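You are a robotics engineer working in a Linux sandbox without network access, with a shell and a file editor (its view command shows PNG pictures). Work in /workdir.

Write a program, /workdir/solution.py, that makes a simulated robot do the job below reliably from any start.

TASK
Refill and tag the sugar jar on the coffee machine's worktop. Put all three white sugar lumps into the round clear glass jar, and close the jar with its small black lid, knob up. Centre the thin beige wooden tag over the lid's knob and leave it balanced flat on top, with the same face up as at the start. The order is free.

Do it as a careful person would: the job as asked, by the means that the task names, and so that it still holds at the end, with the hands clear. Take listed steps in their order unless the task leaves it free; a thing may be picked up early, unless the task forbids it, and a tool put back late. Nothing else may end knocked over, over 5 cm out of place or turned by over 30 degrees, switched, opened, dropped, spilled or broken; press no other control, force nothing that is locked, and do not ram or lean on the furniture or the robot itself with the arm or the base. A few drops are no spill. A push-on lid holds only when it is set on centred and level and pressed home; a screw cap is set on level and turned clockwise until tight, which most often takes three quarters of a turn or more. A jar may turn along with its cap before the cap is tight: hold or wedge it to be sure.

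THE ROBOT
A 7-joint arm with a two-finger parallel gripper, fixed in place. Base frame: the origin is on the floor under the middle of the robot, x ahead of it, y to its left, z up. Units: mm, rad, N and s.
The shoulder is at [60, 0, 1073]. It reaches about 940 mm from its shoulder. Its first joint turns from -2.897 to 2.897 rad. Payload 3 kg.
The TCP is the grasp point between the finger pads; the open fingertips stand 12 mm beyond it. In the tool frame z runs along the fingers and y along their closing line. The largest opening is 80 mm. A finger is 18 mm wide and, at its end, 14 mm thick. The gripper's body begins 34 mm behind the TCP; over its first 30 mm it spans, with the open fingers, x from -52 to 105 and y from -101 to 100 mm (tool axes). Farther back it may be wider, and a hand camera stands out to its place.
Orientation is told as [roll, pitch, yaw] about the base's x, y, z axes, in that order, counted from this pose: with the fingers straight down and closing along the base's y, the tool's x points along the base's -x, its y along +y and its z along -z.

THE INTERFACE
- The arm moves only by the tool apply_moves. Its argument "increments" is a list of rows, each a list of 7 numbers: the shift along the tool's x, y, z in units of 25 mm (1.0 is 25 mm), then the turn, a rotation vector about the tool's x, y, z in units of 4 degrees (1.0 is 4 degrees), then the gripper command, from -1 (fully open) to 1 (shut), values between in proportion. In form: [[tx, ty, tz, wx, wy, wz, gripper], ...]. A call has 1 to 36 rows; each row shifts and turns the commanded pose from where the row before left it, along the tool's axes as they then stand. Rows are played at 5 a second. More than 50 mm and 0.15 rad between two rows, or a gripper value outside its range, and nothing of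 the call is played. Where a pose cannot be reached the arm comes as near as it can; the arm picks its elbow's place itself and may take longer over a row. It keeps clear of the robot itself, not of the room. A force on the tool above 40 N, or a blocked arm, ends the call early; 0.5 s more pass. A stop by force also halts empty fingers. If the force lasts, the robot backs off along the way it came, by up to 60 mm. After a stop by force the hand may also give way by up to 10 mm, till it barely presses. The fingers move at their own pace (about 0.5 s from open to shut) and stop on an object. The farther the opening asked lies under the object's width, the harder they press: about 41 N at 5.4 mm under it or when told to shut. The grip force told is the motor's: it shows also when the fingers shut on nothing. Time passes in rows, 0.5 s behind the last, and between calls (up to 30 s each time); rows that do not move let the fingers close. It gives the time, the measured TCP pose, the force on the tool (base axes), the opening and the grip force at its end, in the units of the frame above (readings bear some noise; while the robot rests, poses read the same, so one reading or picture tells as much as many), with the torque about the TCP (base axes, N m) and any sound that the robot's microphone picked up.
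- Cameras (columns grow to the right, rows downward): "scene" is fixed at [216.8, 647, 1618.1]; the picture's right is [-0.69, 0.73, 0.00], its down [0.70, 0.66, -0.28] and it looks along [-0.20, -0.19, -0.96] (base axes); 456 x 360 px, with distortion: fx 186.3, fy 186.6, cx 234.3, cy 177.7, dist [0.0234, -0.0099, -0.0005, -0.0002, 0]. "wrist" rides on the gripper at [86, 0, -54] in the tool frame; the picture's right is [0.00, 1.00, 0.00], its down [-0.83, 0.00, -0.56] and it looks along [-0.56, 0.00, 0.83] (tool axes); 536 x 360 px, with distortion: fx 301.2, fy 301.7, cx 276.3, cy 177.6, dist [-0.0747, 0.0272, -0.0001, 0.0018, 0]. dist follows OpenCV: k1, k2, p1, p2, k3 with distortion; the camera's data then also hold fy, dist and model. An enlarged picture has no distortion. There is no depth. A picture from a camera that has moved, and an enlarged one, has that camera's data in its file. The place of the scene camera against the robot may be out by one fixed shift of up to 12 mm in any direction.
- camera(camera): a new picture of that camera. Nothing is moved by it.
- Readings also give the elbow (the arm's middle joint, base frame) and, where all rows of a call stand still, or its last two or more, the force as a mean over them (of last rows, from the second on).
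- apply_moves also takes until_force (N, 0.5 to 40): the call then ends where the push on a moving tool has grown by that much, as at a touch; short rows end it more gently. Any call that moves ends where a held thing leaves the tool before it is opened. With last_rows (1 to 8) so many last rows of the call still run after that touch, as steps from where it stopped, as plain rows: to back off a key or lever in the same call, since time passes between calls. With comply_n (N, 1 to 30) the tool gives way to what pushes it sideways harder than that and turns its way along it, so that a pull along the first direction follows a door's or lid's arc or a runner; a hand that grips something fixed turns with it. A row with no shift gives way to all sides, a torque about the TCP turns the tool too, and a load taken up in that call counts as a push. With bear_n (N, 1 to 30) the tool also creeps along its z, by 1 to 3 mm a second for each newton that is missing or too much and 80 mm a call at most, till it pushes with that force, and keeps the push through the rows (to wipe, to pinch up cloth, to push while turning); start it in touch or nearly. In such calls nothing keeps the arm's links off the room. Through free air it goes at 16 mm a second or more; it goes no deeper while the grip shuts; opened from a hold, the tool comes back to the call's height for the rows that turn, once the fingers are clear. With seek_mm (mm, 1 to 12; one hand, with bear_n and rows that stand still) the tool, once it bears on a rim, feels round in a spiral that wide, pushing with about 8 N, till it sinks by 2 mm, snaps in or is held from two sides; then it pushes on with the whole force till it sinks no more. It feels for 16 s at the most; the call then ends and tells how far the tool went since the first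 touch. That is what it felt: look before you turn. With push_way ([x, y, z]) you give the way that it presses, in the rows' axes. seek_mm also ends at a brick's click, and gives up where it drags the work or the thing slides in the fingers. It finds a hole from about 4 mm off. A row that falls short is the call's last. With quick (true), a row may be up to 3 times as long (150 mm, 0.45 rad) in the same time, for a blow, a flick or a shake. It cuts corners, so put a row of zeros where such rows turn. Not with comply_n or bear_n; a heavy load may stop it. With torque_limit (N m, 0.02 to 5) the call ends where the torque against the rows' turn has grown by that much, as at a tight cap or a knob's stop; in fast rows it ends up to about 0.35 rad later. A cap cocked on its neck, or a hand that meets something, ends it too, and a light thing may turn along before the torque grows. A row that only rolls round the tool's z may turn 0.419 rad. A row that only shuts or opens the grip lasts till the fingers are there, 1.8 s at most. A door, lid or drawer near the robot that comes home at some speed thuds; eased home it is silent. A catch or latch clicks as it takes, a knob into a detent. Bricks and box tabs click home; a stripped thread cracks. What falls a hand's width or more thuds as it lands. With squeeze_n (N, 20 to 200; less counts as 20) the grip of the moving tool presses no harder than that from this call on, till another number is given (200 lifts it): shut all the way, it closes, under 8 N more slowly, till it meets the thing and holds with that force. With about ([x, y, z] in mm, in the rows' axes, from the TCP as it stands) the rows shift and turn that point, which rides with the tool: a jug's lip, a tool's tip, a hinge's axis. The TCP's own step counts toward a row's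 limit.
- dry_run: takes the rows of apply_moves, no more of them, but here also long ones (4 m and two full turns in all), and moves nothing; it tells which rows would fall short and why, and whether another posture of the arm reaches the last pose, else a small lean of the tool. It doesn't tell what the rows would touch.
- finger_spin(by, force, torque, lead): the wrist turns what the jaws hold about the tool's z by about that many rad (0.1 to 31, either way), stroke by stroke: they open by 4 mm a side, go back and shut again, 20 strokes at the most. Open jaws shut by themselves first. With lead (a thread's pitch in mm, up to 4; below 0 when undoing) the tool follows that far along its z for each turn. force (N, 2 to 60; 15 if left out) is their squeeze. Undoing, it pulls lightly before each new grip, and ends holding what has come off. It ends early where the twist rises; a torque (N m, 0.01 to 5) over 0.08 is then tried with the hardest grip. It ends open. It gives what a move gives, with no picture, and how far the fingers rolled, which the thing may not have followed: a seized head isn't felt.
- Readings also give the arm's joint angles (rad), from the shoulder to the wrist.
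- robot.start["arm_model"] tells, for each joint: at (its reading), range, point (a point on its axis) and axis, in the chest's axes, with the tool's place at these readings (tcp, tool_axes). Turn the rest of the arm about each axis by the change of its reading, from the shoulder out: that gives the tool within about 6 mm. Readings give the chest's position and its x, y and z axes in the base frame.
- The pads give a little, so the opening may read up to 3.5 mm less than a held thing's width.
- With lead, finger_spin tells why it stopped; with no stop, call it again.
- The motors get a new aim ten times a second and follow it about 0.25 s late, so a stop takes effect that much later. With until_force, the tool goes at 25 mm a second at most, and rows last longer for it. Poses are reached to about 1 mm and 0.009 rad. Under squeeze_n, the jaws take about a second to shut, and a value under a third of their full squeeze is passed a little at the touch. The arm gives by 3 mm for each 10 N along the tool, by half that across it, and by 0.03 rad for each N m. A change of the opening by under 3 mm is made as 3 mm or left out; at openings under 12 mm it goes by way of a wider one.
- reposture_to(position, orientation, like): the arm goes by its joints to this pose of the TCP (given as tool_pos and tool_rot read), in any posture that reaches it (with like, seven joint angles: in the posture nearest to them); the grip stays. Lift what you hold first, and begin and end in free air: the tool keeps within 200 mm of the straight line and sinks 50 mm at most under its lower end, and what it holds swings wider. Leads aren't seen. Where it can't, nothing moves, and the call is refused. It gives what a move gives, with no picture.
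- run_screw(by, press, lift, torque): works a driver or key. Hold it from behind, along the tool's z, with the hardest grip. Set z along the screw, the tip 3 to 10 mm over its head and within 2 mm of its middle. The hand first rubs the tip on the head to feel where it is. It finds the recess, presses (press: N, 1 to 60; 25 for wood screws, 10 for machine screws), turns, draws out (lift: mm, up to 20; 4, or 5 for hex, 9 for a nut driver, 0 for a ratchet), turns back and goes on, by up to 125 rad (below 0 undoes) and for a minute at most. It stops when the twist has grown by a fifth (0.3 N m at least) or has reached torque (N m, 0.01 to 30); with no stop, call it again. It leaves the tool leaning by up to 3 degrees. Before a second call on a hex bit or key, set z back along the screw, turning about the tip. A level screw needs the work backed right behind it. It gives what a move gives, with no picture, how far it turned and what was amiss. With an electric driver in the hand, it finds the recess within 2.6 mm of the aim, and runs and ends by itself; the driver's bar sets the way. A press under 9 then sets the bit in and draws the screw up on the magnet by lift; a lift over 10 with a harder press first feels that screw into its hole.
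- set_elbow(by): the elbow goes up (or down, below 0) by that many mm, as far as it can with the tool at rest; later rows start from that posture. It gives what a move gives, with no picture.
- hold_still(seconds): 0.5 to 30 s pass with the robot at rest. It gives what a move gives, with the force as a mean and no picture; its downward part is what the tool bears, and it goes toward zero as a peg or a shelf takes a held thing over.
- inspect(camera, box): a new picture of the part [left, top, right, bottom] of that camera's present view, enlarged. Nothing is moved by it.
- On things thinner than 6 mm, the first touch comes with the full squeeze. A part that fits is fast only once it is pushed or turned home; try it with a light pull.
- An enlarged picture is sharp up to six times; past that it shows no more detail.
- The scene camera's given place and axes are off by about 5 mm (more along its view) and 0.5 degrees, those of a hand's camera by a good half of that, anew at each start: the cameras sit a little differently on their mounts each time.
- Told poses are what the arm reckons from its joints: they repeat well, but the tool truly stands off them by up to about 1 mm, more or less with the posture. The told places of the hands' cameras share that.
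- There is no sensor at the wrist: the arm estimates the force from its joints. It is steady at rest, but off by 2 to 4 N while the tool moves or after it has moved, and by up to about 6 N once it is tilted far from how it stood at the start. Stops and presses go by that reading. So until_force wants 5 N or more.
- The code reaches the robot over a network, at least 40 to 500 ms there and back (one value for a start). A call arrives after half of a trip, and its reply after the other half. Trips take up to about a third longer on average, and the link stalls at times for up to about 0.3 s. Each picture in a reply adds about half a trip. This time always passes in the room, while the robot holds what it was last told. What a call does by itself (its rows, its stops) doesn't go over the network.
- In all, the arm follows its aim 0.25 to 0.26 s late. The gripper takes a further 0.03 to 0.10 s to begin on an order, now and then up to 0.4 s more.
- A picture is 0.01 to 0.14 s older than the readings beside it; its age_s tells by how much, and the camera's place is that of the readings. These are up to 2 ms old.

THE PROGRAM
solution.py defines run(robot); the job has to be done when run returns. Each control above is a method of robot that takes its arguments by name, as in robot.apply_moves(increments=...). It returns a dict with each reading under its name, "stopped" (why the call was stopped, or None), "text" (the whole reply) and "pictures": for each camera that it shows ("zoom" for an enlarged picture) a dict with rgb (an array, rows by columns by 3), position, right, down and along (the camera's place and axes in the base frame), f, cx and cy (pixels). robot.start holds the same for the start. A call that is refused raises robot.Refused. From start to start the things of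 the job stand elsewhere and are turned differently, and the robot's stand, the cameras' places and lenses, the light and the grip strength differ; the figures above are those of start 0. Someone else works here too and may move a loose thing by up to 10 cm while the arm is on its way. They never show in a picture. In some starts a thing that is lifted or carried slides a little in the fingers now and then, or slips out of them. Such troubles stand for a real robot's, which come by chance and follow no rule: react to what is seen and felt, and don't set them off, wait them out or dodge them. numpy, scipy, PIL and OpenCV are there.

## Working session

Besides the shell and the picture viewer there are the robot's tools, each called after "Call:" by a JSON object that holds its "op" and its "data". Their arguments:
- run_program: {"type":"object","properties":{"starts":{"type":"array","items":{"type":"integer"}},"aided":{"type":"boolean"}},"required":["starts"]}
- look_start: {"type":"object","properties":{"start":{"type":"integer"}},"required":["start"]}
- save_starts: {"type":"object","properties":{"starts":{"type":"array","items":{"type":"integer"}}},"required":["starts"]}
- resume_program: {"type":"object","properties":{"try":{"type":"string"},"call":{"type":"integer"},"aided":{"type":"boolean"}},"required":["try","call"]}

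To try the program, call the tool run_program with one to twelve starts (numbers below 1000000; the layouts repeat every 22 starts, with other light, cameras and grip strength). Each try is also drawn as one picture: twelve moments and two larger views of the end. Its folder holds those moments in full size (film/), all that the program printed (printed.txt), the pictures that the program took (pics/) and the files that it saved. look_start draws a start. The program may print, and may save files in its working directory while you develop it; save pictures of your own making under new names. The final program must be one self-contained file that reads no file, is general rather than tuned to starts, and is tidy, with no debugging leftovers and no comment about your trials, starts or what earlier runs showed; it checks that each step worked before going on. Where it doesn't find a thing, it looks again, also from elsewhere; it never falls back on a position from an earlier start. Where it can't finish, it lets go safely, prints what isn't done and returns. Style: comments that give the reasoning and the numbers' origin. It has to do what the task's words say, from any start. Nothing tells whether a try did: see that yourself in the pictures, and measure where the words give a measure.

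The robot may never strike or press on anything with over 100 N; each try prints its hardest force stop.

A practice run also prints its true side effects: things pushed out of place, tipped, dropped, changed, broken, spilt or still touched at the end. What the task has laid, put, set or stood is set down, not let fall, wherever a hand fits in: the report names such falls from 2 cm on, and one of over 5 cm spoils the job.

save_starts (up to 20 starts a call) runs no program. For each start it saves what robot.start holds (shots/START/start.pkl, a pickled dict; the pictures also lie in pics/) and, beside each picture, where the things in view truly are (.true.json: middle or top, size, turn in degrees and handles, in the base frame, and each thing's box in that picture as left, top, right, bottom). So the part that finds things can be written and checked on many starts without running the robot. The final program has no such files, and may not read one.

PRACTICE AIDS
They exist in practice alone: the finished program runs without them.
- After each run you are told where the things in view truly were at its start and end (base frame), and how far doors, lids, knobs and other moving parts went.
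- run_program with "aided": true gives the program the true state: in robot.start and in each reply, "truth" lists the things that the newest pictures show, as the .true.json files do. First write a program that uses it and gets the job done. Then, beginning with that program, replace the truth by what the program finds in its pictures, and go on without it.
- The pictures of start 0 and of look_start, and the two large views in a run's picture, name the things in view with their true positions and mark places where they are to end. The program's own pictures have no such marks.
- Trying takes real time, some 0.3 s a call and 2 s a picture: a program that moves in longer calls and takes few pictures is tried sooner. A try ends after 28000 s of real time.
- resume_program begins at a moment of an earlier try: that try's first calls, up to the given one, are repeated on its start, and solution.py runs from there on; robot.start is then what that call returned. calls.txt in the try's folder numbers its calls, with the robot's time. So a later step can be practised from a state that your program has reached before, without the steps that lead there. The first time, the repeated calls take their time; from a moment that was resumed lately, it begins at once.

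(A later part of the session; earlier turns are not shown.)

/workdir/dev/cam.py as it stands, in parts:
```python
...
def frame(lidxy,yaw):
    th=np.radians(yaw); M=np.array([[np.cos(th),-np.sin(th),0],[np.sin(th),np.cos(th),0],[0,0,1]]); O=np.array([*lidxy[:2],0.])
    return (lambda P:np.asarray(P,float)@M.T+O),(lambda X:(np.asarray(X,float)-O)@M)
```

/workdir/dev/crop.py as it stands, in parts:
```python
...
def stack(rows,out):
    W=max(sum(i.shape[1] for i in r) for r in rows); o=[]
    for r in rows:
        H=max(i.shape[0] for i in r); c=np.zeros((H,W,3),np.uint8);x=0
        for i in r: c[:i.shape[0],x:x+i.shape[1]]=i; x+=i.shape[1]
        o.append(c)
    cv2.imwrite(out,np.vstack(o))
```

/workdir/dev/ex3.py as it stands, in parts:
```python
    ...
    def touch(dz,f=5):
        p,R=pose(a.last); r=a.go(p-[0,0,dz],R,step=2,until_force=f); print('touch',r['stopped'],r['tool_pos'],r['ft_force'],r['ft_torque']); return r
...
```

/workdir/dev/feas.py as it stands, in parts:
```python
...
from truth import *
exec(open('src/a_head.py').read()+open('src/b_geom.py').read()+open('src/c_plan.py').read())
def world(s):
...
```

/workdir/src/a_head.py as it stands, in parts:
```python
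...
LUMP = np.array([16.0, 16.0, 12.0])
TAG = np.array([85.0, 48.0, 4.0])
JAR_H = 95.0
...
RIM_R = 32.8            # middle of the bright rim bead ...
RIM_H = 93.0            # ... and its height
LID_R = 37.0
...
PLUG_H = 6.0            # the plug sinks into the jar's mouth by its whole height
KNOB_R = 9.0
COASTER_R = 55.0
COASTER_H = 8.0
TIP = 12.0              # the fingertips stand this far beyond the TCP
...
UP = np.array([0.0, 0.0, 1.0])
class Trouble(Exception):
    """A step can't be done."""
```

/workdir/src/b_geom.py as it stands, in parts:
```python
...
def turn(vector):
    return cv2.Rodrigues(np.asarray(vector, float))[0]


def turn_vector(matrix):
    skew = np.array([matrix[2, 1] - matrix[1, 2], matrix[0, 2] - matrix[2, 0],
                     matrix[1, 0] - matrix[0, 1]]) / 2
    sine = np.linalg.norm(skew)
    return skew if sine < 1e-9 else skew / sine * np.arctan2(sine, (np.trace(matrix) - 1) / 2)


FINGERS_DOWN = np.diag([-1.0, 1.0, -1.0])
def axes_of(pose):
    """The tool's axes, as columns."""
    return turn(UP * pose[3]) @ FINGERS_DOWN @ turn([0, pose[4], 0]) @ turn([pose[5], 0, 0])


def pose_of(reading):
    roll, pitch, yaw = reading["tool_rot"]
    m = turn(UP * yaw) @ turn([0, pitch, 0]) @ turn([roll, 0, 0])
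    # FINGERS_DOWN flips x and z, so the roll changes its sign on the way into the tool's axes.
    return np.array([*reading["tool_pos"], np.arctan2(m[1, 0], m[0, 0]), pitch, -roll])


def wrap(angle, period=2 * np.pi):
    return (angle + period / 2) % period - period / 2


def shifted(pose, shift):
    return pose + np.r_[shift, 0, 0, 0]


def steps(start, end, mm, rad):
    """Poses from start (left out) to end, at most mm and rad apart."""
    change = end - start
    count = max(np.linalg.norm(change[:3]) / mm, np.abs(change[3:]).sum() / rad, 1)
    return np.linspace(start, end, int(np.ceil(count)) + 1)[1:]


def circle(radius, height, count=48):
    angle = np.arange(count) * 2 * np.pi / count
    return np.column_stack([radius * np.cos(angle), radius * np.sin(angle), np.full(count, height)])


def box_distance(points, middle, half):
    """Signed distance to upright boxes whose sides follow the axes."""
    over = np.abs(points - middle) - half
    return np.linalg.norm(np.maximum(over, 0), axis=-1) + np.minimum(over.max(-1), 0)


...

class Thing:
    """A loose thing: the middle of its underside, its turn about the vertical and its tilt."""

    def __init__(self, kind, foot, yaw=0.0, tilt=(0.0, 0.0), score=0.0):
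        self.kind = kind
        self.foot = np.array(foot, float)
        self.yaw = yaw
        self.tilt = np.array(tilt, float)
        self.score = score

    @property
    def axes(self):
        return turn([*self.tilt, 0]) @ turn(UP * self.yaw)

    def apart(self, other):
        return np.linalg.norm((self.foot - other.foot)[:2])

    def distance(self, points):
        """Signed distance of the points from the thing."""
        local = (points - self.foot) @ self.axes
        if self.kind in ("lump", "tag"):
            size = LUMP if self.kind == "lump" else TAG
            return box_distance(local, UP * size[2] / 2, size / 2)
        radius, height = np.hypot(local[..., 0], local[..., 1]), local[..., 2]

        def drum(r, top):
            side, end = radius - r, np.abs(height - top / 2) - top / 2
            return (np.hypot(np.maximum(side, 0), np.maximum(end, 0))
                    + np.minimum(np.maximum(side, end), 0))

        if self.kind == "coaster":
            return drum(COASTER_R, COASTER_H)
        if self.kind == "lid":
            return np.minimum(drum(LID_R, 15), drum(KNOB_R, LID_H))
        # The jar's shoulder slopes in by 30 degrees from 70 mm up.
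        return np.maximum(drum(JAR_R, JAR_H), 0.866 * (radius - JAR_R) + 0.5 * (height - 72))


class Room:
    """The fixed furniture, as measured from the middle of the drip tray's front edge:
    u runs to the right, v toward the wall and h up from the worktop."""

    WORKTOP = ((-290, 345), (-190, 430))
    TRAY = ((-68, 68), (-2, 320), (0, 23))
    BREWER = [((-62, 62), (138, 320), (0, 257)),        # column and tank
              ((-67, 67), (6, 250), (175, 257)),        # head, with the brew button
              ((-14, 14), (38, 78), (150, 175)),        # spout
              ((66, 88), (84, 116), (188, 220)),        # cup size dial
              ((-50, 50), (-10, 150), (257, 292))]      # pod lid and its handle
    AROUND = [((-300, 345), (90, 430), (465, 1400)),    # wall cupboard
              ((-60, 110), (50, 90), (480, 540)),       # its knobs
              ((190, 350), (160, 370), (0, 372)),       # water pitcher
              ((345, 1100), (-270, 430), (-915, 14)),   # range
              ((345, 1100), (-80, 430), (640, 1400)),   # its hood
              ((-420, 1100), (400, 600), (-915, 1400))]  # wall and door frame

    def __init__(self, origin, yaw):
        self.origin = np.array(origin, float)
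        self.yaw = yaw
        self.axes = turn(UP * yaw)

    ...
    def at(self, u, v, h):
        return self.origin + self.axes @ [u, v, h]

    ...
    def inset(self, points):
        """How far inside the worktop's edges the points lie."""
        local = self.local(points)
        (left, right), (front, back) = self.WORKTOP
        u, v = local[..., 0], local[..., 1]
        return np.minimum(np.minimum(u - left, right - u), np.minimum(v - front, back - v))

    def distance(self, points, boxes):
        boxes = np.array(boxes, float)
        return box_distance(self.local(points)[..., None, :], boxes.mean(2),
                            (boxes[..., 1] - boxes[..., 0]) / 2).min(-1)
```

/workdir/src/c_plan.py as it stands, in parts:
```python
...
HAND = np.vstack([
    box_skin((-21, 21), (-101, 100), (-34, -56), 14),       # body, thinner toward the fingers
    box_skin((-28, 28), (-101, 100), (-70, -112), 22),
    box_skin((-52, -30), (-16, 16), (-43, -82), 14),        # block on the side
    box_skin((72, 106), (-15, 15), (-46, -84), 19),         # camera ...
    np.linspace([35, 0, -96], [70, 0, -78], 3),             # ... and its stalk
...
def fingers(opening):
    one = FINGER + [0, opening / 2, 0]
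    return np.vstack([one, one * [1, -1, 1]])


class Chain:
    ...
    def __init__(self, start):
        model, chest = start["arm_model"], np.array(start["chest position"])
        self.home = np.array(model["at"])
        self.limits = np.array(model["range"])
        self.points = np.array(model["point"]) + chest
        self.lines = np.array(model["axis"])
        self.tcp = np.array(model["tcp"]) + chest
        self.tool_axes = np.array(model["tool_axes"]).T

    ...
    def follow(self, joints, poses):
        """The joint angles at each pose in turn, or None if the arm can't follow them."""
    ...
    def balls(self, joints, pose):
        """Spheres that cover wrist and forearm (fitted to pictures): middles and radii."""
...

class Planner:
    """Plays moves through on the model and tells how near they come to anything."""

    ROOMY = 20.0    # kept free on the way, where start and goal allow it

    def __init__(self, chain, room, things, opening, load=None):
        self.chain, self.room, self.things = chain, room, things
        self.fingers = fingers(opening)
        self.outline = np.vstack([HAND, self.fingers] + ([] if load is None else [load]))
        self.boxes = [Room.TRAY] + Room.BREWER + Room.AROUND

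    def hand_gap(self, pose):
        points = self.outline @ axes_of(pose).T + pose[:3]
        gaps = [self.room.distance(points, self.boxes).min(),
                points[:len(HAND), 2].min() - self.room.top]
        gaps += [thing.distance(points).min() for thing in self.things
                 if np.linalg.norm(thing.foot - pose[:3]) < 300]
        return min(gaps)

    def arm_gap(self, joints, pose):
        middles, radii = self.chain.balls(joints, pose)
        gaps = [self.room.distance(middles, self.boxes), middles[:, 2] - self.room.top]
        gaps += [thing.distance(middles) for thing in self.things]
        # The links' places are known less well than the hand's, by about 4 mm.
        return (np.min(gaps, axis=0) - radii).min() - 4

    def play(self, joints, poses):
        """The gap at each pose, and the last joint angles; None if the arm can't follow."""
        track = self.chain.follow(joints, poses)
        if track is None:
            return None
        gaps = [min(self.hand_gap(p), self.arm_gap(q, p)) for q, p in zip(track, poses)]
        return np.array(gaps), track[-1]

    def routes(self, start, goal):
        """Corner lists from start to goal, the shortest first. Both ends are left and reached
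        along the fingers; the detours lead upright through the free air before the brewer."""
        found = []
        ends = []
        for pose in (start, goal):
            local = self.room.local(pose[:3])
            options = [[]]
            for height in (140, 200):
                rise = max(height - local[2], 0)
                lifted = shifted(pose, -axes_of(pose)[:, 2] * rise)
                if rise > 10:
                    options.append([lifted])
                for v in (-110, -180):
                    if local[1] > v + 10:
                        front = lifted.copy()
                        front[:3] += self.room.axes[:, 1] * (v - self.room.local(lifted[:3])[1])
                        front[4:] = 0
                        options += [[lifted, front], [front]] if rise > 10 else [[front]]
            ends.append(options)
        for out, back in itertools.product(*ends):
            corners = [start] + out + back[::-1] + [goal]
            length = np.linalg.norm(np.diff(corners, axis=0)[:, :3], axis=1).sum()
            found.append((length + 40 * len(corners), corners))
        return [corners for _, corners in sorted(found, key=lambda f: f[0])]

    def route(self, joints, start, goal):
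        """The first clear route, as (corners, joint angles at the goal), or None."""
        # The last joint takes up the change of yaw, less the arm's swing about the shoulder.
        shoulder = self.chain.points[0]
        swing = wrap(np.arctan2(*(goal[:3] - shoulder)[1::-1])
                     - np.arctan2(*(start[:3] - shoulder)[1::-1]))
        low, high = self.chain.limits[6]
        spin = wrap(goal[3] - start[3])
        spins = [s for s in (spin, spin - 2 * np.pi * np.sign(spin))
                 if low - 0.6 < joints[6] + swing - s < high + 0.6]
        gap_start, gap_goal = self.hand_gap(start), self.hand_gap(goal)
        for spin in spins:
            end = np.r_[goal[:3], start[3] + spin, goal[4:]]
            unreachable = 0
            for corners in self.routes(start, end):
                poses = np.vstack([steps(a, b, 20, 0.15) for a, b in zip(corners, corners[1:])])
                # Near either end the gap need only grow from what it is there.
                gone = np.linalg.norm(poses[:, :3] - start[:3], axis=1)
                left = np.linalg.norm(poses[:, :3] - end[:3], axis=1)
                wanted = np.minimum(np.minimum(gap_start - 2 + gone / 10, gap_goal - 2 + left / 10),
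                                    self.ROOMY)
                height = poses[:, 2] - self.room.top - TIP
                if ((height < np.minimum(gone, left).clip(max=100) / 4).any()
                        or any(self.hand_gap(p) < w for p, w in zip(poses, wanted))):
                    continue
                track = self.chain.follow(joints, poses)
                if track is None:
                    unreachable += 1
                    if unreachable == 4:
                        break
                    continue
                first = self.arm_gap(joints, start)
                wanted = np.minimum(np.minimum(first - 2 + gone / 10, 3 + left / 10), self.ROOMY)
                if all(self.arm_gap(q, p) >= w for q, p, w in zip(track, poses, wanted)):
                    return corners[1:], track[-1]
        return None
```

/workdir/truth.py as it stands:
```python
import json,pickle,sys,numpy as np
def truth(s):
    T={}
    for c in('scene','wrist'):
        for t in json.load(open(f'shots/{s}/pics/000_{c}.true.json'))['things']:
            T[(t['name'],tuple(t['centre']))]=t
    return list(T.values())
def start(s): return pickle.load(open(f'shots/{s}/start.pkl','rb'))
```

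```bash
cd /workdir; python3 - <<'E'
import re
s=open('src/b_geom.py').read()
a=s.index('def pose_of'); b=s.index('def wrap')
s=s[:a]+'''def pose_of(reading):
    roll, pitch, yaw = reading["tool_rot"]
    # FINGERS_DOWN flips x, so the roll changes its sign on the way into the tool's axes.
    return np.array([*reading["tool_pos"], yaw, pitch, -roll])


'''+s[b:]
s=s.replace('''def steps(start''','''def backed(pose, mm):
    """The pose drawn back along the fingers."""
    return shifted(pose, -axes_of(pose)[:, 2] * mm)


def steps(start''')
a=s.index('class Thing'); b=s.index('    def distance(self, points):\n        """Signed distance of the points from the thing')
s=s[:a]+'''class Thing:
    """A loose thing: the middle of its underside, and its axes."""

    def __init__(self, kind, foot, axes=np.eye(3), size=None):
        self.kind = kind
        self.foot = np.array(foot, float)
        self.axes = axes
        self.size = {"lump": LUMP, "tag": TAG}.get(kind) if size is None else size
        self.score = 0.0    # the share of its outline that the pictures confirm

    @property
    def yaw(self):
        return np.arctan2(self.axes[1, 0], self.axes[0, 0])

    @property
    def tilt(self):
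        return np.arccos(min(self.axes[2, 2], 1))

    def placed(self, points):
        return points @ self.axes.T + self.foot

    def changed(self, shift, rotation=(0, 0, 0)):
        return Thing(self.kind, self.foot + shift, turn(rotation) @ self.axes, self.size)

    def carried(self, old, new):
        """The thing after the hand that holds it has gone from one pose to another."""
        rotation = axes_of(new) @ axes_of(old).T
        return Thing(self.kind, new[:3] + rotation @ (self.foot - old[:3]), rotation @ self.axes,
                     self.size)

    def apart(self, other):
        return np.linalg.norm((self.foot - other.foot)[:2])

    def corners(self):
        """The corners of its convex outline in its own axes; of the lid, those of the disc."""
        if self.kind == "lid":
            return np.vstack([circle(LID_R, h, 36) for h in DISC_H])
        if self.kind == "coaster":
            return np.vstack([circle(COASTER_R, h, 36) for h in (0, COASTER_H)])
        return np.array(list(itertools.product((-0.5, 0.5), (-0.5, 0.5), (0, 1)))) * self.size

'''+s[b:]
s=s.replace('''        if self.kind in ("lump", "tag"):
            size = LUMP if self.kind == "lump" else TAG
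            return box_distance(local, UP * size[2] / 2, size / 2)
''','''        if self.size is not None:
            return box_distance(local, UP * self.size[2] / 2, self.size / 2)
''')
a=s.index('    AROUND = '); b=s.index('              ((345, 1100), (-270')
s=s[:a]+'''    AROUND = [((-290, 360), (100, 430), (468, 1400)),   # wall cupboard
              ((-180, 240), (74, 100), (468, 1400)),    # its doors, which stand ajar
              ((-80, 140), (48, 74), (468, 1400)),
              ((-28, 102), (4, 48), (498, 542)),        # their knobs
              ((195, 325), (235, 365), (0, 372)),       # water pitcher
              ((275, 320), (180, 240), (55, 245)),      # its handle
'''+s[b:]
open('src/b_geom.py','w').write(s)
s=open('src/a_head.py').read()
s=s.replace("KNOB_R = 9.0\n","DISC_H = (6.5, 10.5)    # the lower and upper edge of the lid's disc\nKNOB_R = 9.0\n")
open('src/a_head.py','w').write(s)

s=open('src/c_plan.py').read()
a=s.index('class Planner')
s=s[:a]+'''class Planner:
    """Plays moves through on the model and tells how near they come to anything."""

    TIGHT = 6.0     # the least gap at a grasp: the error of the room's place and of the model
    ROOMY = 20.0    # kept free on the way, where start and goal allow it

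    def __init__(self, chain, room, things, opening, load=None):
        self.chain, self.room, self.things = chain, room, things
        self.fingers = fingers(opening)
        self.outline = np.vstack([HAND, self.fingers] + ([] if load is None else [load]))
        self.boxes = [Room.TRAY] + Room.BREWER + Room.AROUND

    def hand_gap(self, pose):
        points = self.outline @ axes_of(pose).T + pose[:3]
        gaps = self.room.distance(points, self.boxes)
        for thing in self.things:
            if np.linalg.norm(thing.foot - pose[:3]) < 300:
                gaps = np.minimum(gaps, thing.distance(points))
        # The fingers go where the camera has just looked, so 4 mm less will do for them.
        return min(gaps[:len(HAND)].min(), gaps[len(HAND):].min() + 4,
                   points[:len(HAND), 2].min() - self.room.top)

    def arm_gap(self, joints, pose):
        middles, radii = self.chain.balls(joints, pose)
        gaps = [self.room.distance(middles, self.boxes), middles[:, 2] - self.room.top]
        gaps += [thing.distance(middles) for thing in self.things]
        return (np.min(gaps, axis=0) - radii).min()

    def clear(self, joints, poses, wanted=TIGHT):
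        """The last joint angles, if the arm follows the poses with the wanted gaps; else None."""
        wanted = np.broadcast_to(wanted, len(poses))
        if any(self.hand_gap(p) < w for p, w in zip(poses[::-1], wanted[::-1])):
            return None
        track = self.chain.follow(joints, poses)
        if track is None or any(self.arm_gap(q, p) < w for q, p, w in zip(track, poses, wanted)):
            return None
        return track[-1]

    def spins(self, joints, start, goal):
        """The goal, with its yaw counted on from the start's each way that the wrist may turn."""
        # The last joint takes up the change of yaw, less the arm's swing about the shoulder.
        x0, y0, _ = start[:3] - self.chain.points[0]
        x1, y1, _ = goal[:3] - self.chain.points[0]
        swing = wrap(np.arctan2(y1, x1) - np.arctan2(y0, x0))
        low, high = self.chain.limits[6]
        spin = wrap(goal[3] - start[3])
        return [np.r_[goal[:3], start[3] + s, goal[4:]]
                for s in (spin, spin - 2 * np.pi * np.sign(spin))
                if low - 0.5 < joints[6] + swing - s < high + 0.5]

    def ways_out(self, pose):
        """Ways from the pose: back along the fingers, then upright to the air before the brewer."""
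        ways = [[]]
        height = self.room.local(pose[:3])[2]
        for rise in {max(h - height, 0) for h in (150, 200)}:
            lifted = [backed(pose, rise / -axes_of(pose)[2, 2])] if rise > 0 else []
            ways += [lifted] if lifted else []
            last = ([pose] + lifted)[-1]
            u, v, h = self.room.local(last[:3])
            ways += [lifted + [np.r_[self.room.at(u, front, h), pose[3], 0, 0]]
                     for front in (-70, -130, -180) if v > front + 10]
        return ways

    def route(self, joints, start, goal):
        """The shortest clear route, as (corners, joint angles at the goal), or None."""
        gap_start = min(self.hand_gap(start), self.arm_gap(joints, start))
        for end in self.spins(joints, start, goal):
            direct = self.chain.follow(joints, steps(start, end, 60, 0.4))
            if direct is None:
                continue
            gap_end = min(self.hand_gap(end), self.arm_gap(direct[-1], end))
            if gap_end < self.TIGHT - 2:
                continue
            routes = [np.array([start, *out, *back[::-1], end])
                      for out in self.ways_out(start) for back in self.ways_out(end)]
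            routes.sort(key=lambda r: (np.linalg.norm(np.diff(r[:, :3], axis=0), axis=1) + 40).sum())
            for corners in routes:
                poses = np.vstack([steps(a, b, 20, 0.15) for a, b in zip(corners, corners[1:])])
                gone, left = poses[:, :3] - start[:3], poses[:, :3] - end[:3]
                # Away from either end the fingertips stay above the jar, wherever it may be now.
                lowest = np.minimum(start[2] + np.hypot(gone[:, 0], gone[:, 1]) * 0.9,
                                    end[2] + np.hypot(left[:, 0], left[:, 1]) * 0.9)
                if (poses[:, 2] + 3 < lowest.clip(max=self.room.top + JAR_H + TIP + 20)).any():
                    continue
                # Near either end the gap need only grow from what it is there.
                wanted = np.minimum(gap_start - 2 + np.linalg.norm(gone, axis=1) / 15,
                                    gap_end - 2 + np.linalg.norm(left, axis=1) / 15)
                last = self.clear(joints, poses, wanted.clip(max=self.ROOMY))
                if last is not None:
                    return corners[1:], last
        return None


'''
open('src/c_plan.py','w').write(s)
E
cat > src/d_arm.py <<'E'
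# ------------------------------------------------------------------------------ moving the arm

class Arm:
    """The robot's controls, in terms of poses and openings."""

    def __init__(self, robot):
        self.robot = robot
        self.reading = robot.start
        self.asked = self.opening

    @property
    def pose(self):
        return pose_of(self.reading)

    @property
    def joints(self):
        return np.array(self.reading["joint angles"])

    @property
    def opening(self):
        return self.reading["gripper_width"]

    def play(self, poses, **limits):
        """One row for each pose. Returns whether a force ended the move."""
        rows = []
        for old, new in zip([self.pose, *poses], poses):
            axes = axes_of(old)
            rows.append(np.r_[(new - old)[:3] @ axes / 25,
                              np.degrees(turn_vector(axes.T @ axes_of(new))) / 4,
                              np.clip(1 - self.asked / 40, -1, 1)].tolist())
        for first in range(0, len(rows), 36):
            self.reading = self.robot.apply_moves(increments=rows[first:first + 36], **limits)
            stopped = self.reading["stopped"]
            if stopped and "as much as was asked" in stopped:
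                return True
            if stopped:
                raise Trouble(f"the arm {stopped}")
        return False

    def near(self, pose):
        """The pose with its yaw counted the short way from the present one."""
        yaw = self.pose[3]
        return np.r_[pose[:3], yaw + wrap(pose[3] - yaw), pose[4:]]

    def sweep(self, corners, mm=30):
        """Through free air. The arm lags by over a row, so it waits two rows at each corner."""
        poses = []
        for old, new in zip([self.pose, *corners], corners):
            poses += [*steps(old, new, mm, 0.11), new, new]
        self.play(poses)
        if np.linalg.norm((self.pose - corners[-1])[:3]) > 12:
            raise Trouble("the arm fell short of its goal")

    def go(self, pose):
        """A short straight move that ends at rest, within a fraction of a millimetre."""
        for _ in range(2):
            self.sweep([self.near(pose)], 15)
            self.rest()
            miss = np.abs(self.near(pose) - self.pose)
            if miss[:3].max() < 0.4 and miss[3:].max() < 0.004:
                break

    def feel(self, pose, force=7, mm=3):
        """A slow straight move that ends at a touch. The force reading is up to 4 N off."""
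        return self.play(list(steps(self.pose, self.near(pose), mm, 0.02)), until_force=force)

    def grip(self, opening, **limits):
        self.asked = opening
        self.play([self.pose] * (7 if opening == 0 else 4), **limits)

    def rest(self):
        self.reading = self.robot.hold_still(seconds=0.5)


E
cat > src/e_see.py <<'E'
# -------------------------------------------------------------------------------------- seeing

class View:
    """A picture of the hand camera. mount is the error of the camera's told place and axes."""

    def __init__(self, picture, pose, opening, mount):
        self.picture, self.pose = picture, pose
        self.rgb = picture["rgb"].astype(np.float32)
        self.grey = self.rgb.mean(2)
        self.focus = np.array([picture["f"], picture.get("fy", picture["f"])])
        self.centre = np.array([picture["cx"], picture["cy"]])
        self.dist = np.array(picture.get("dist", np.zeros(5)), float)
        self.remount(mount)
        # Where the picture shows more than the fingers; 5 px are left for the mount's error.
        self.free = np.zeros(self.grey.shape, np.uint8)
        self.free[3:-3, 3:-3] = 1
        for finger in np.split(fingers(opening), 2):
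            for part in (finger[finger[:, 2] > -10], finger[finger[:, 2] < -5]):
                self.cover(part @ axes_of(pose).T + pose[:3])

    def remount(self, mount):
        told = np.column_stack([self.picture[axis] for axis in ("right", "down", "along")])
        left, _, right = np.linalg.svd(told)
        self.place = self.picture["position"] + left @ right @ mount[:3]
        self.axes = left @ right @ turn(mount[3:])

    def cover(self, points):
        hull = cv2.convexHull(self.project(points).round().astype(np.int32))
        cv2.fillConvexPoly(self.free, hull, 0)
        cv2.polylines(self.free, [hull], True, 0, 9)

    def project(self, points):
        local = (points - self.place) @ self.axes
        x, y = np.moveaxis(local[..., :2] / np.maximum(local[..., 2:], 1e-2), -1, 0)
        k1, k2, p1, p2, k3 = self.dist
        r2 = np.minimum(x * x + y * y, 3)
        gain = 1 + r2 * (k1 + r2 * (k2 + r2 * k3))
        bent = [x * gain + 2 * p1 * x * y + p2 * (r2 + 2 * x * x),
                y * gain + 2 * p2 * x * y + p1 * (r2 + 2 * y * y)]
        return (np.stack(bent, -1) * self.focus + self.centre).clip(-1e4, 1e4)

    def rays(self, pixels):
        """Directions in the camera's own axes."""
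        flat = cv2.undistortPoints(((pixels - self.centre) / self.focus)[:, None], np.eye(3),
                                   self.dist)[:, 0]
        return np.column_stack([flat, np.ones(len(flat))])

    def sample(self, image, pixels):
        return cv2.remap(image, np.float32(pixels), None, cv2.INTER_LINEAR)

    def flatten(self, grid):
        """The picture on a grid of places, and where the grid is in view."""
        pixels = self.project(grid)
        return self.sample(self.rgb, pixels), self.sample(self.free, pixels) > 0

    def sees(self, points, room, things):
        """Which of the points lie in the picture, with nothing known before them."""
        seen = self.sample(self.free, self.project(points)[None])[0] > 0
        way = self.place - points
        length = np.linalg.norm(way, axis=1)[:, None, None]
        line = points[:, None] + way[:, None] * np.linspace(0, 1, 30)[1:, None] ** 2
        line += way[:, None] / length * 3
        gaps = [room.distance(line, [Room.TRAY] + Room.BREWER) + 3]
        gaps += [thing.distance(line) for thing in things]
        return seen & (np.min(gaps, axis=(0, 2)) > 0)


def level_grid(frame, u, v, h, mm=1.0):
    """Places on a level plane, for these ranges in a room's axes."""
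    across, along = np.meshgrid(np.arange(*u, mm), np.arange(*v, mm))
    return np.stack([across, along, np.full_like(across, h)], -1) @ frame.axes.T + frame.origin


def pattern_axes(half, mm, yaw):
    """The coordinates of a square pattern's pixels, turned by yaw."""
    x, y = np.meshgrid(*[np.arange(-(half // mm), half // mm + 1) * mm] * 2)
    return x * np.cos(yaw) + y * np.sin(yaw), y * np.cos(yaw) - x * np.sin(yaw)


def ripple(view, grid, fine, coarse):
    """The flattened picture's detail between two sizes (in pixels), whatever the light."""
    rgb, seen = view.flatten(grid)
    bright = np.log(rgb.mean(2) + 20)
    detail = cv2.GaussianBlur(bright, (0, 0), fine) - cv2.GaussianBlur(bright, (0, 0), coarse)
    seen = cv2.erode(np.uint8(seen), np.ones((7, 7), np.uint8)) > 0
    return detail * seen, seen


def peak(scores):
    """The highest score, and its (row, column) to a fraction of a pixel."""
    place = np.array(np.unravel_index(scores.argmax(), scores.shape))
    exact = place.astype(float)
    for axis, step in enumerate(np.eye(2, dtype=int)):
        if 0 < place[axis] < scores.shape[axis] - 1:
            before, top, after = (scores[tuple(place + k * step)] for k in (-1, 0, 1))
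            exact[axis] += (before - after) / min(2 * (before - 2 * top + after), -1e-9)
    return scores.max(), exact


def find_grille(views, frame, half, yaws, mm):
    """The room, from the drip grille's ten bright bars, and how well they match (0 to 1).
    The search covers a square about the frame's origin, and these turns from its axes."""
    # The bars are 100 mm long and 11 mm apart; their middle lies 64.5 mm from the tray's front.
    grid = level_grid(frame, (-half, half), (64.5 - half, 64.5 + half), 20.5, mm)
    image = sum(ripple(view, grid, 0.7, 5 / mm)[0].clip(-0.25, 0.25) for view in views)
    # A faint chequer keeps the parts out of view from matching.
    image += np.float32(np.indices(image.shape).sum(0) % 2 - 0.5) * 0.03
    best = (0, None, 0)
    for yaw in yaws:
        u, v = pattern_axes(70, mm, yaw)
        bars = -np.cos(v * 2 * np.pi / 11) * (np.abs(u) < 50) * (np.abs(v) < 55)
        score, place = peak(cv2.matchTemplate(image, np.float32(bars - bars.mean()),
                                              cv2.TM_CCORR_NORMED))
        if score > best[0]:
            best = (score, place + 70 // mm, yaw)
    score, (row, column), yaw = best
    middle = frame.at(column * mm - half, row * mm + 64.5 - half, 0)
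    room = Room(middle, frame.yaw + yaw)
    if room.axes[:, 1] @ middle < 0:    # the wall is on the side away from the robot
        room = Room(middle, room.yaw + np.pi)
    return Room(room.at(0, -64.5, 0), wrap(room.yaw)), score


def calibrate(views, room):
    """The camera's mount and the worktop's height at which all views agree on its speckle."""
    values = np.r_[np.zeros(6), room.top]
    spread = np.array([2, 2, 2, 0.005, 0.005, 0.005, 20])   # as stated for the hand's camera
    guess = values.copy()
    for reach in (12, 4):
        grid = level_grid(room, (-285, 340), (-185, 150), values[6] - room.top)
        flat = [ripple(view, grid, 1.2, 8) for view in views]
        pairs = []
        for i, j in itertools.combinations(range(len(views)), 2):
            here, there = [], []
            edge = 20 + reach
            for row, column in itertools.product(*(range(edge, n - edge, 25) for n in grid.shape[:2])):
                small = np.s_[row - 20:row + 21, column - 20:column + 21]
                large = np.s_[row - edge:row + edge + 1, column - edge:column + edge + 1]
                # Strong contrast comes from things that stand above the worktop.
                if not (flat[i][1][small].all() and flat[j][1][large].all()
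                        and np.abs(flat[i][0][small]).max() < 0.7):
                    continue
                score, place = peak(cv2.matchTemplate(flat[j][0][large], flat[i][0][small],
                                                      cv2.TM_CCOEFF_NORMED))
                if score > 0.8 and np.abs(place - reach).max() < reach - 0.5:
                    here.append(grid[row, column])
                    there.append(here[-1] + room.axes[:, :2] @ (place[::-1] - reach))
            if here:
                pairs.append([(view, view.rays(view.project(np.array(places))))
                              for view, places in ((views[i], here), (views[j], there))])
        if sum(len(pair[0][1]) for pair in pairs) < 60:
            return None

        def on_top(view, rays, top):
            rays = rays @ view.axes.T
            return (view.place + rays * (top - view.place[2]) / rays[:, 2:])[:, :2].ravel()

        def misfit(values):
            for view in views:
                view.remount(values[:6])
            # The patches of a view share the error of its told pose, so each counts for little.
            return np.concatenate([(on_top(*a, values[6]) - on_top(*b, values[6])) / 3
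                                   for a, b in pairs] + [(values - guess) / spread / 3])

        values = least_squares(misfit, values, loss="soft_l1", f_scale=0.25, x_scale=spread).x
        misfit(values)
    return values[:6], values[6]


def outline(thing, view):
    """Points on the thing's outline in this view and the outline's way there, in its own axes."""
    if thing.kind == "jar":
        points = circle(RIM_R, RIM_H, 72)
        return points, np.cross(UP, points) / RIM_R
    corners = thing.corners()
    pixels = view.project(thing.placed(corners))
    order = cv2.convexHull(np.float32(pixels), returnPoints=False)[:, 0]
    points, ways = [], []
    for a, b in zip(order, np.roll(order, -1)):
        count = int(np.clip(np.linalg.norm(pixels[b] - pixels[a]) / 3, 1, 20))
        way = corners[b] - corners[a]
        points += [corners[a] + way * share for share in np.linspace(0.05, 0.95, count + 2)[1:-1]]
        ways += [way / np.linalg.norm(way)] * count
    return np.array(points), np.array(ways)


def find_edges(thing, view, reach, room, others):
    """Looks across the thing's outline, up to reach mm either way, for its edge.
    Returns, for each point in view: the point, the edge's pixel, the normal and the contrast."""
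    points, ways = outline(thing, view)
    places = thing.placed(points)
    seen = view.sees(places, room, others)
    if seen.sum() < 5:
        return None
    pixels = view.project(places)
    normals = (view.project(thing.placed(points + ways * 0.1)) - pixels)[:, ::-1] * [1, -1]
    normals /= np.linalg.norm(normals, axis=1)[:, None] + 1e-9
    normals *= np.sign(((pixels - pixels.mean(0)) * normals).sum(1))[:, None]
    points, pixels, normals = points[seen], pixels[seen], normals[seen]
    scale = view.focus[0] / np.linalg.norm(places.mean(0) - view.place)     # pixels to the mm
    if thing.kind == "jar":
        # The bead shows as a bright line 3.5 mm wide.
        width = max(1.4 * scale, 1.0)
        x = np.arange(-int(width * 12), int(width * 12) + 1) / 4 / width
        kernel = (1 - x * x) * np.exp(-x * x / 2)
    else:
        x = np.arange(-12, 13) / 4
        kernel = x * np.exp(-x * x / 2) * (1 if thing.kind == "lid" else -1)
    kernel = (kernel - kernel.mean()) / np.abs(kernel).sum() * 2
    count = int(max(reach * scale, 1.5) * 4)
    offsets = np.arange(-count - len(x) // 2, count + len(x) // 2 + 1) / 4
    profile = view.sample(view.grey, pixels[:, None] + normals[:, None] * offsets[:, None])
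    windows = np.lib.stride_tricks.sliding_window_view(profile, len(x), axis=1)
    response = windows @ kernel
    best = response.argmax(1)
    rows = np.arange(len(best))
    contrast = response[rows, best] / (windows.mean(2)[rows, best] + 20)
    contrast[(best == 0) | (best == 2 * count)] = 0
    return points, pixels + normals * (best - count)[:, None] / 4, normals, contrast


def fit(thing, views, room, others, reach=6, rise=0.05, lean=0.0005):
    """The thing moved until its outline lies on the edges in the pictures, with its score.
    It may be off by about reach mm sideways, rise mm in height and lean rad from its tilt."""
    spread = np.array([reach, reach, rise, lean, lean, 0.0005 if thing.size is None else 0.3])
    change = np.zeros(6)
    least = {"jar": 0.1, "lid": 0.15}.get(thing.kind, 0.25)
    for span in (reach, reach / 2, reach / 4, 0):
        now = thing.changed(change[:3], change[3:])
        marks = [(view, find_edges(now, view, max(span, 0.8), room, others)) for view in views]
        marks = [(view, *found) for view, found in marks if found]
        if not marks:
            return None

        def misses(change):
            now = thing.changed(change[:3], change[3:])
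            return [((view.project(now.placed(points)) - pixels) * normals).sum(1)
                    for view, points, pixels, normals, _ in marks]

        def misfit(change):
            weighted = [miss * (mark[4] > least) for miss, mark in zip(misses(change), marks)]
            return np.concatenate(weighted + [change / spread])

        change = least_squares(misfit, change, loss="cauchy", f_scale=1.0 + span / 3,
                               x_scale=spread, max_nfev=15).x
    found = thing.changed(change[:3], change[3:])
    # Glare may spoil a view, so the better half of the views tells the score.
    shares = []
    for miss, (view, points, *_, contrast) in zip(misses(change), marks):
        near = 1.0 + 0.4 * view.focus[0] / np.linalg.norm(found.foot - view.place)
        hits = np.sum((np.abs(miss) < near) & (contrast > least))
        shares.append(hits / max(len(points), 0.6 * len(outline(found, view)[0])))
    found.score = np.mean(sorted(shares)[len(shares) // 2:])
    return found


# For each kind: the height above its foot at which it is looked for, and the turns to try.
SEARCH = {"lump": (8, [0]), "tag": (4, np.arange(0, np.pi, 0.175)), "jar": (RIM_H, [0]),
          "lid": (8, np.arange(8) * np.pi / 4), "coaster": (COASTER_H, [0])}


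def contrast_pattern(kind, yaw, mm):
    """Weights for the kind's bright parts, less those for the dark ones next to them."""
    u, v = pattern_axes({"lump": 24, "coaster": 68}.get(kind, 54), mm, yaw)
    radius = np.hypot(u, v)
    if kind == "lump":
        bright, dark = radius < 7, np.abs(radius - 20) < 3
    elif kind == "tag":
        outside = np.maximum(np.abs(u) - TAG[0] / 2, np.abs(v) - TAG[1] / 2)
        bright, dark = np.abs(outside + 5) < 3, np.abs(outside - 5) < 3
    elif kind == "jar":
        bright, dark = np.abs(radius - RIM_R) < 2, np.abs(np.abs(radius - RIM_R) - 5) < 1.5
    elif kind == "lid":
        # On the jar, the glass shows on the side toward the camera alone.
        bright, dark = (np.abs(radius - LID_R - 5) < 3) & (u > 10), radius < LID_R - 3
    else:
        bright, dark = np.abs(radius - COASTER_R + 5) < 3, np.abs(radius - COASTER_R - 6) < 3
    return np.float32(bright / bright.sum() - dark / dark.sum())


def propose(kind, view, room, level, count):
    """Where in this view the kind, standing at this height, looks likeliest to be."""
    mm = 1.5
    height, yaws = SEARCH[kind]
    grid = level_grid(room, (-350, 400), (-250, 300), level + height, mm)
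    rgb, seen = view.flatten(grid)
    bright = np.log(rgb[..., 2 if kind == "lump" else 0] + 20)
    bright[~seen] = np.log(60)      # about the worktop's own brightness
    scores = np.array([cv2.filter2D(bright, -1, contrast_pattern(kind, yaw, mm)) for yaw in yaws])
    best = scores.max(0) * (room.inset(grid) > 0)
    found = []
    for _ in range(count):
        row, column = np.unravel_index(best.argmax(), best.shape)
        if best[row, column] < (0.15 if kind == "jar" else 0.4):
            break
        yaw = room.yaw + yaws[scores[:, row, column].argmax()]
        found.append(Thing(kind, grid[row, column] - UP * height, turn(UP * yaw)))
        cv2.circle(best, (int(column), int(row)), int(14 / mm), 0, -1)
    return found


def fit_lump(lump, views, room, others):
    """The best fit among the lump's turns, standing flat or on its side."""
    fits = []
    for size, yaws in ((LUMP, (0, 0.52, 1.05)), (LUMP[[0, 2, 1]], (0, 0.79, 1.57, 2.36))):
        for yaw in yaws:
            guess = Thing("lump", lump.foot, turn(UP * (lump.yaw + yaw)), size)
            fits.append(fit(guess, views, room, others))
        best = max(fits, key=lambda found: found.score if found else 0)
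        if best is None or not 0.45 < best.score < 0.9:
            break
    return best


SURE = {"lump": 0.7, "tag": 0.6, "jar": 0.55, "lid": 0.35, "coaster": 0.6}


def find(kind, views, room, others, level=0.0):
    """All things of this kind that stand at this height in the views, the surest first."""
    found, tried = [], []
    for view in views:
        for guess in propose(kind, view, room, level, 8 if kind == "lump" else 2):
            if (any(guess.apart(thing) < 4 for thing in tried)
                    or any(guess.apart(thing) < 12 for thing in found)):
                continue
            tried.append(guess)
            thing = (fit_lump if kind == "lump" else fit)(guess, views, room, others)
            if thing and thing.score > SURE[kind] and all(thing.apart(old) > 10 for old in found):
                found.append(thing)
    return sorted(found, key=lambda thing: -thing.score)


E
cat > dev/lib.py <<'E'
import sys,time,pickle,glob; sys.path.insert(0,'dev'); sys.path.insert(0,'.')
from truth import *
exec(''.join(open(f).read() for f in sorted(glob.glob('src/*.py'))))
np.set_printoptions(precision=2,suppress=True,linewidth=200)
KIND={'sugar lump':'lump','sugar lump jar':'jar','wooden jar tag':'tag','sugar jar lid':'lid'}
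def tthings(T):
    T=T['things'] if isinstance(T,dict) else T
    return [Thing(KIND[t['name']],[*t['centre'][:2],t['foot_top_z'][0]],turn(UP*np.radians(t['yaw']))) for t in T if t['name'] in KIND]
def world(s):
    T=[]
    for k in (s%22,s%22+22):
        try:
            for n in tthings(truth(k)):
                if not any(o.kind==n.kind and o.apart(n)<4 for o in T): T.append(n)
        except FileNotFoundError: pass
    lid=[t for t in T if t.kind=='lid'][0]
    room=Room(np.r_[lid.foot[:2],915]+lid.axes@[-260,0,0],lid.yaw)
    return room,T+[Thing('coaster',[*lid.foot[:2],915])]
E
cat > dev/t1.py <<'E'
exec(open('dev/lib.py').read())
for s in range(40):
    st=start(s); room,th=world(s); t0=time.time()
    v=View(st['pictures']['wrist'],pose_of(st),st['gripper_width'],np.zeros(6))
    fr=Room(np.r_[v.pose[:2],915],0)
    r,sc=find_grille([v],fr,600,np.arange(0,np.pi,.06),2)
    print(s,round(sc,2),room.local(r.origin)[:2],round(np.degrees(wrap(r.yaw-room.yaw)),1),round(time.time()-t0,1),room.local(v.pose[:3]),round(np.degrees(wrap(v.pose[3]-room.facing))))
E
python3 dev/t1.py
```

```text
0 0.7 [2.19 0.71] -0.9 0.5 [-275.   -235.47  386.5 ] -45
1 0.65 [0.85 0.91] -0.9 0.4 [ -38.75 -229.03  346.3 ] -45
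2 0.65 [8.25 5.22] -0.6 0.4 [-297.2 -181.8  359.3] 0
3 0.73 [-2.6  -1.28] -0.9 0.3 [  34.15 -190.35  354.1 ] -45
4 0.65 [-2.03  0.57] -0.9 0.4 [  68.66 -285.25  320.6 ] -45
5 0.69 [-0.47 -4.67] -0.9 0.3 [  -8.98 -312.68  397.2 ] -45
6 0.65 [ 1.83 -0.39] -0.9 0.3 [-128.27 -241.48  338.8 ] -45
7 0.22 [ 343.57 -589.28] -45.6 0.4 [ 232.71 -382.26  307.2 ] -45
8 0.47 [11.03  2.42] -0.9 0.4 [-161.51 -365.36  285.7 ] -45
9 0.54 [3.36 0.93] -0.9 0.4 [ 208.38 -290.34  397.5 ] -45
10 0.24 [191.46 336.75] -86.9 0.4 [ 280.44 -323.36  376.5 ] -45
11 0.65 [ 0.31 -1.07] -0.9 0.4 [ -26.59 -182.79  312.6 ] -45
12 0.22 [ 269.   -308.72] -0.9 0.4 [ 400.5  -312.33  334.  ] -45
13 0.64 [0.16 0.14] -0.9 0.3 [-104.51 -292.53  402.  ] -45
14 0.79 [-4.58  2.24] -0.9 0.4 [ 138.24 -122.61  412.5 ] -45
15 0.64 [-1.66  0.12] -0.9 0.4 [ -28.57 -308.93  402.1 ] -45
16 0.72 [ 0.42 -1.44] -0.9 0.4 [-150.9  -276.55  345.9 ] -45
17 0.72 [-2.45 -0.14] -0.9 0.4 [ -33.59 -190.78  349.4 ] -45
18 0.27 [8.32 1.23] 2.5 0.4 [-210.58 -400.86  313.2 ] -45
19 0.52 [-6.64 -7.01] -0.9 0.3 [-248.48 -389.12  315.3 ] -45
20 0.33 [-6.3  -4.72] -0.9 0.4 [-339.13 -353.06  370.  ] -45
21 0.22 [ 792.4  -300.77] 2.5 0.4 [ 340.26 -284.19  395.4 ] -45
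22 0.57 [ 1.23 10.61] -0.9 0.5 [ -55.37 -218.64  316.9 ] -45
23 0.64 [ 0.66 -0.29] -0.9 0.4 [ 133.57 -226.7   353.2 ] -45
24 0.67 [ 5.15 17.4 ] -0.6 0.4 [-156.7 -276.   413.4] 0
25 0.23 [ 746.93 -460.67] -0.9 0.4 [ 309.92 -413.8   416.1 ] -45
26 0.58 [-8.43  2.32] -0.9 0.4 [ 189.5  -264.67  402.2 ] -45
27 0.58 [-2.61 -4.25] -0.9 0.4 [ -53.53 -337.29  352.6 ] -45
28 0.84 [-5.57 -7.59] -0.9 0.4 [-456.72 -158.11  365.4 ] -45
29 0.69 [-4.33 -4.97] -0.9 0.4 [ -15.7 -209.8  365.4] -45
30 0.76 [-1.14 -2.31] -0.9 0.4 [ -81.74 -228.75  406.1 ] -45
31 0.31 [-2.   2.8] -0.9 0.4 [ 178.97 -282.56  311.6 ] -45
32 0.19 [ 610.44 -577.51] -90.3 0.4 [ 336.01 -354.76  415.5 ] -45
33 0.33 [ 411.59 -383.91] -0.9 0.4 [ 253.14 -294.65  322.9 ] -45
34 0.7 [0.42 3.8 ] -0.9 0.4 [-170.7  -185.33  324.5 ] -45
35 0.2 [ 264.6  -306.04] -0.9 0.4 [ 328.24 -361.69  376.6 ] -45
36 0.75 [ 1.01 -0.53] -0.9 0.4 [ -98.01 -129.33  404.3 ] -45
37 0.24 [ 285.82 -304.07] -0.9 0.4 [ 342.38 -389.4   413.1 ] -45
38 0.34 [-1.96 -0.28] -0.9 0.4 [-202.8 -361.4  405. ] -45
39 0.55 [4.62 5.94] -0.9 0.3 [-315.02 -281.43  308.7 ] -45
```

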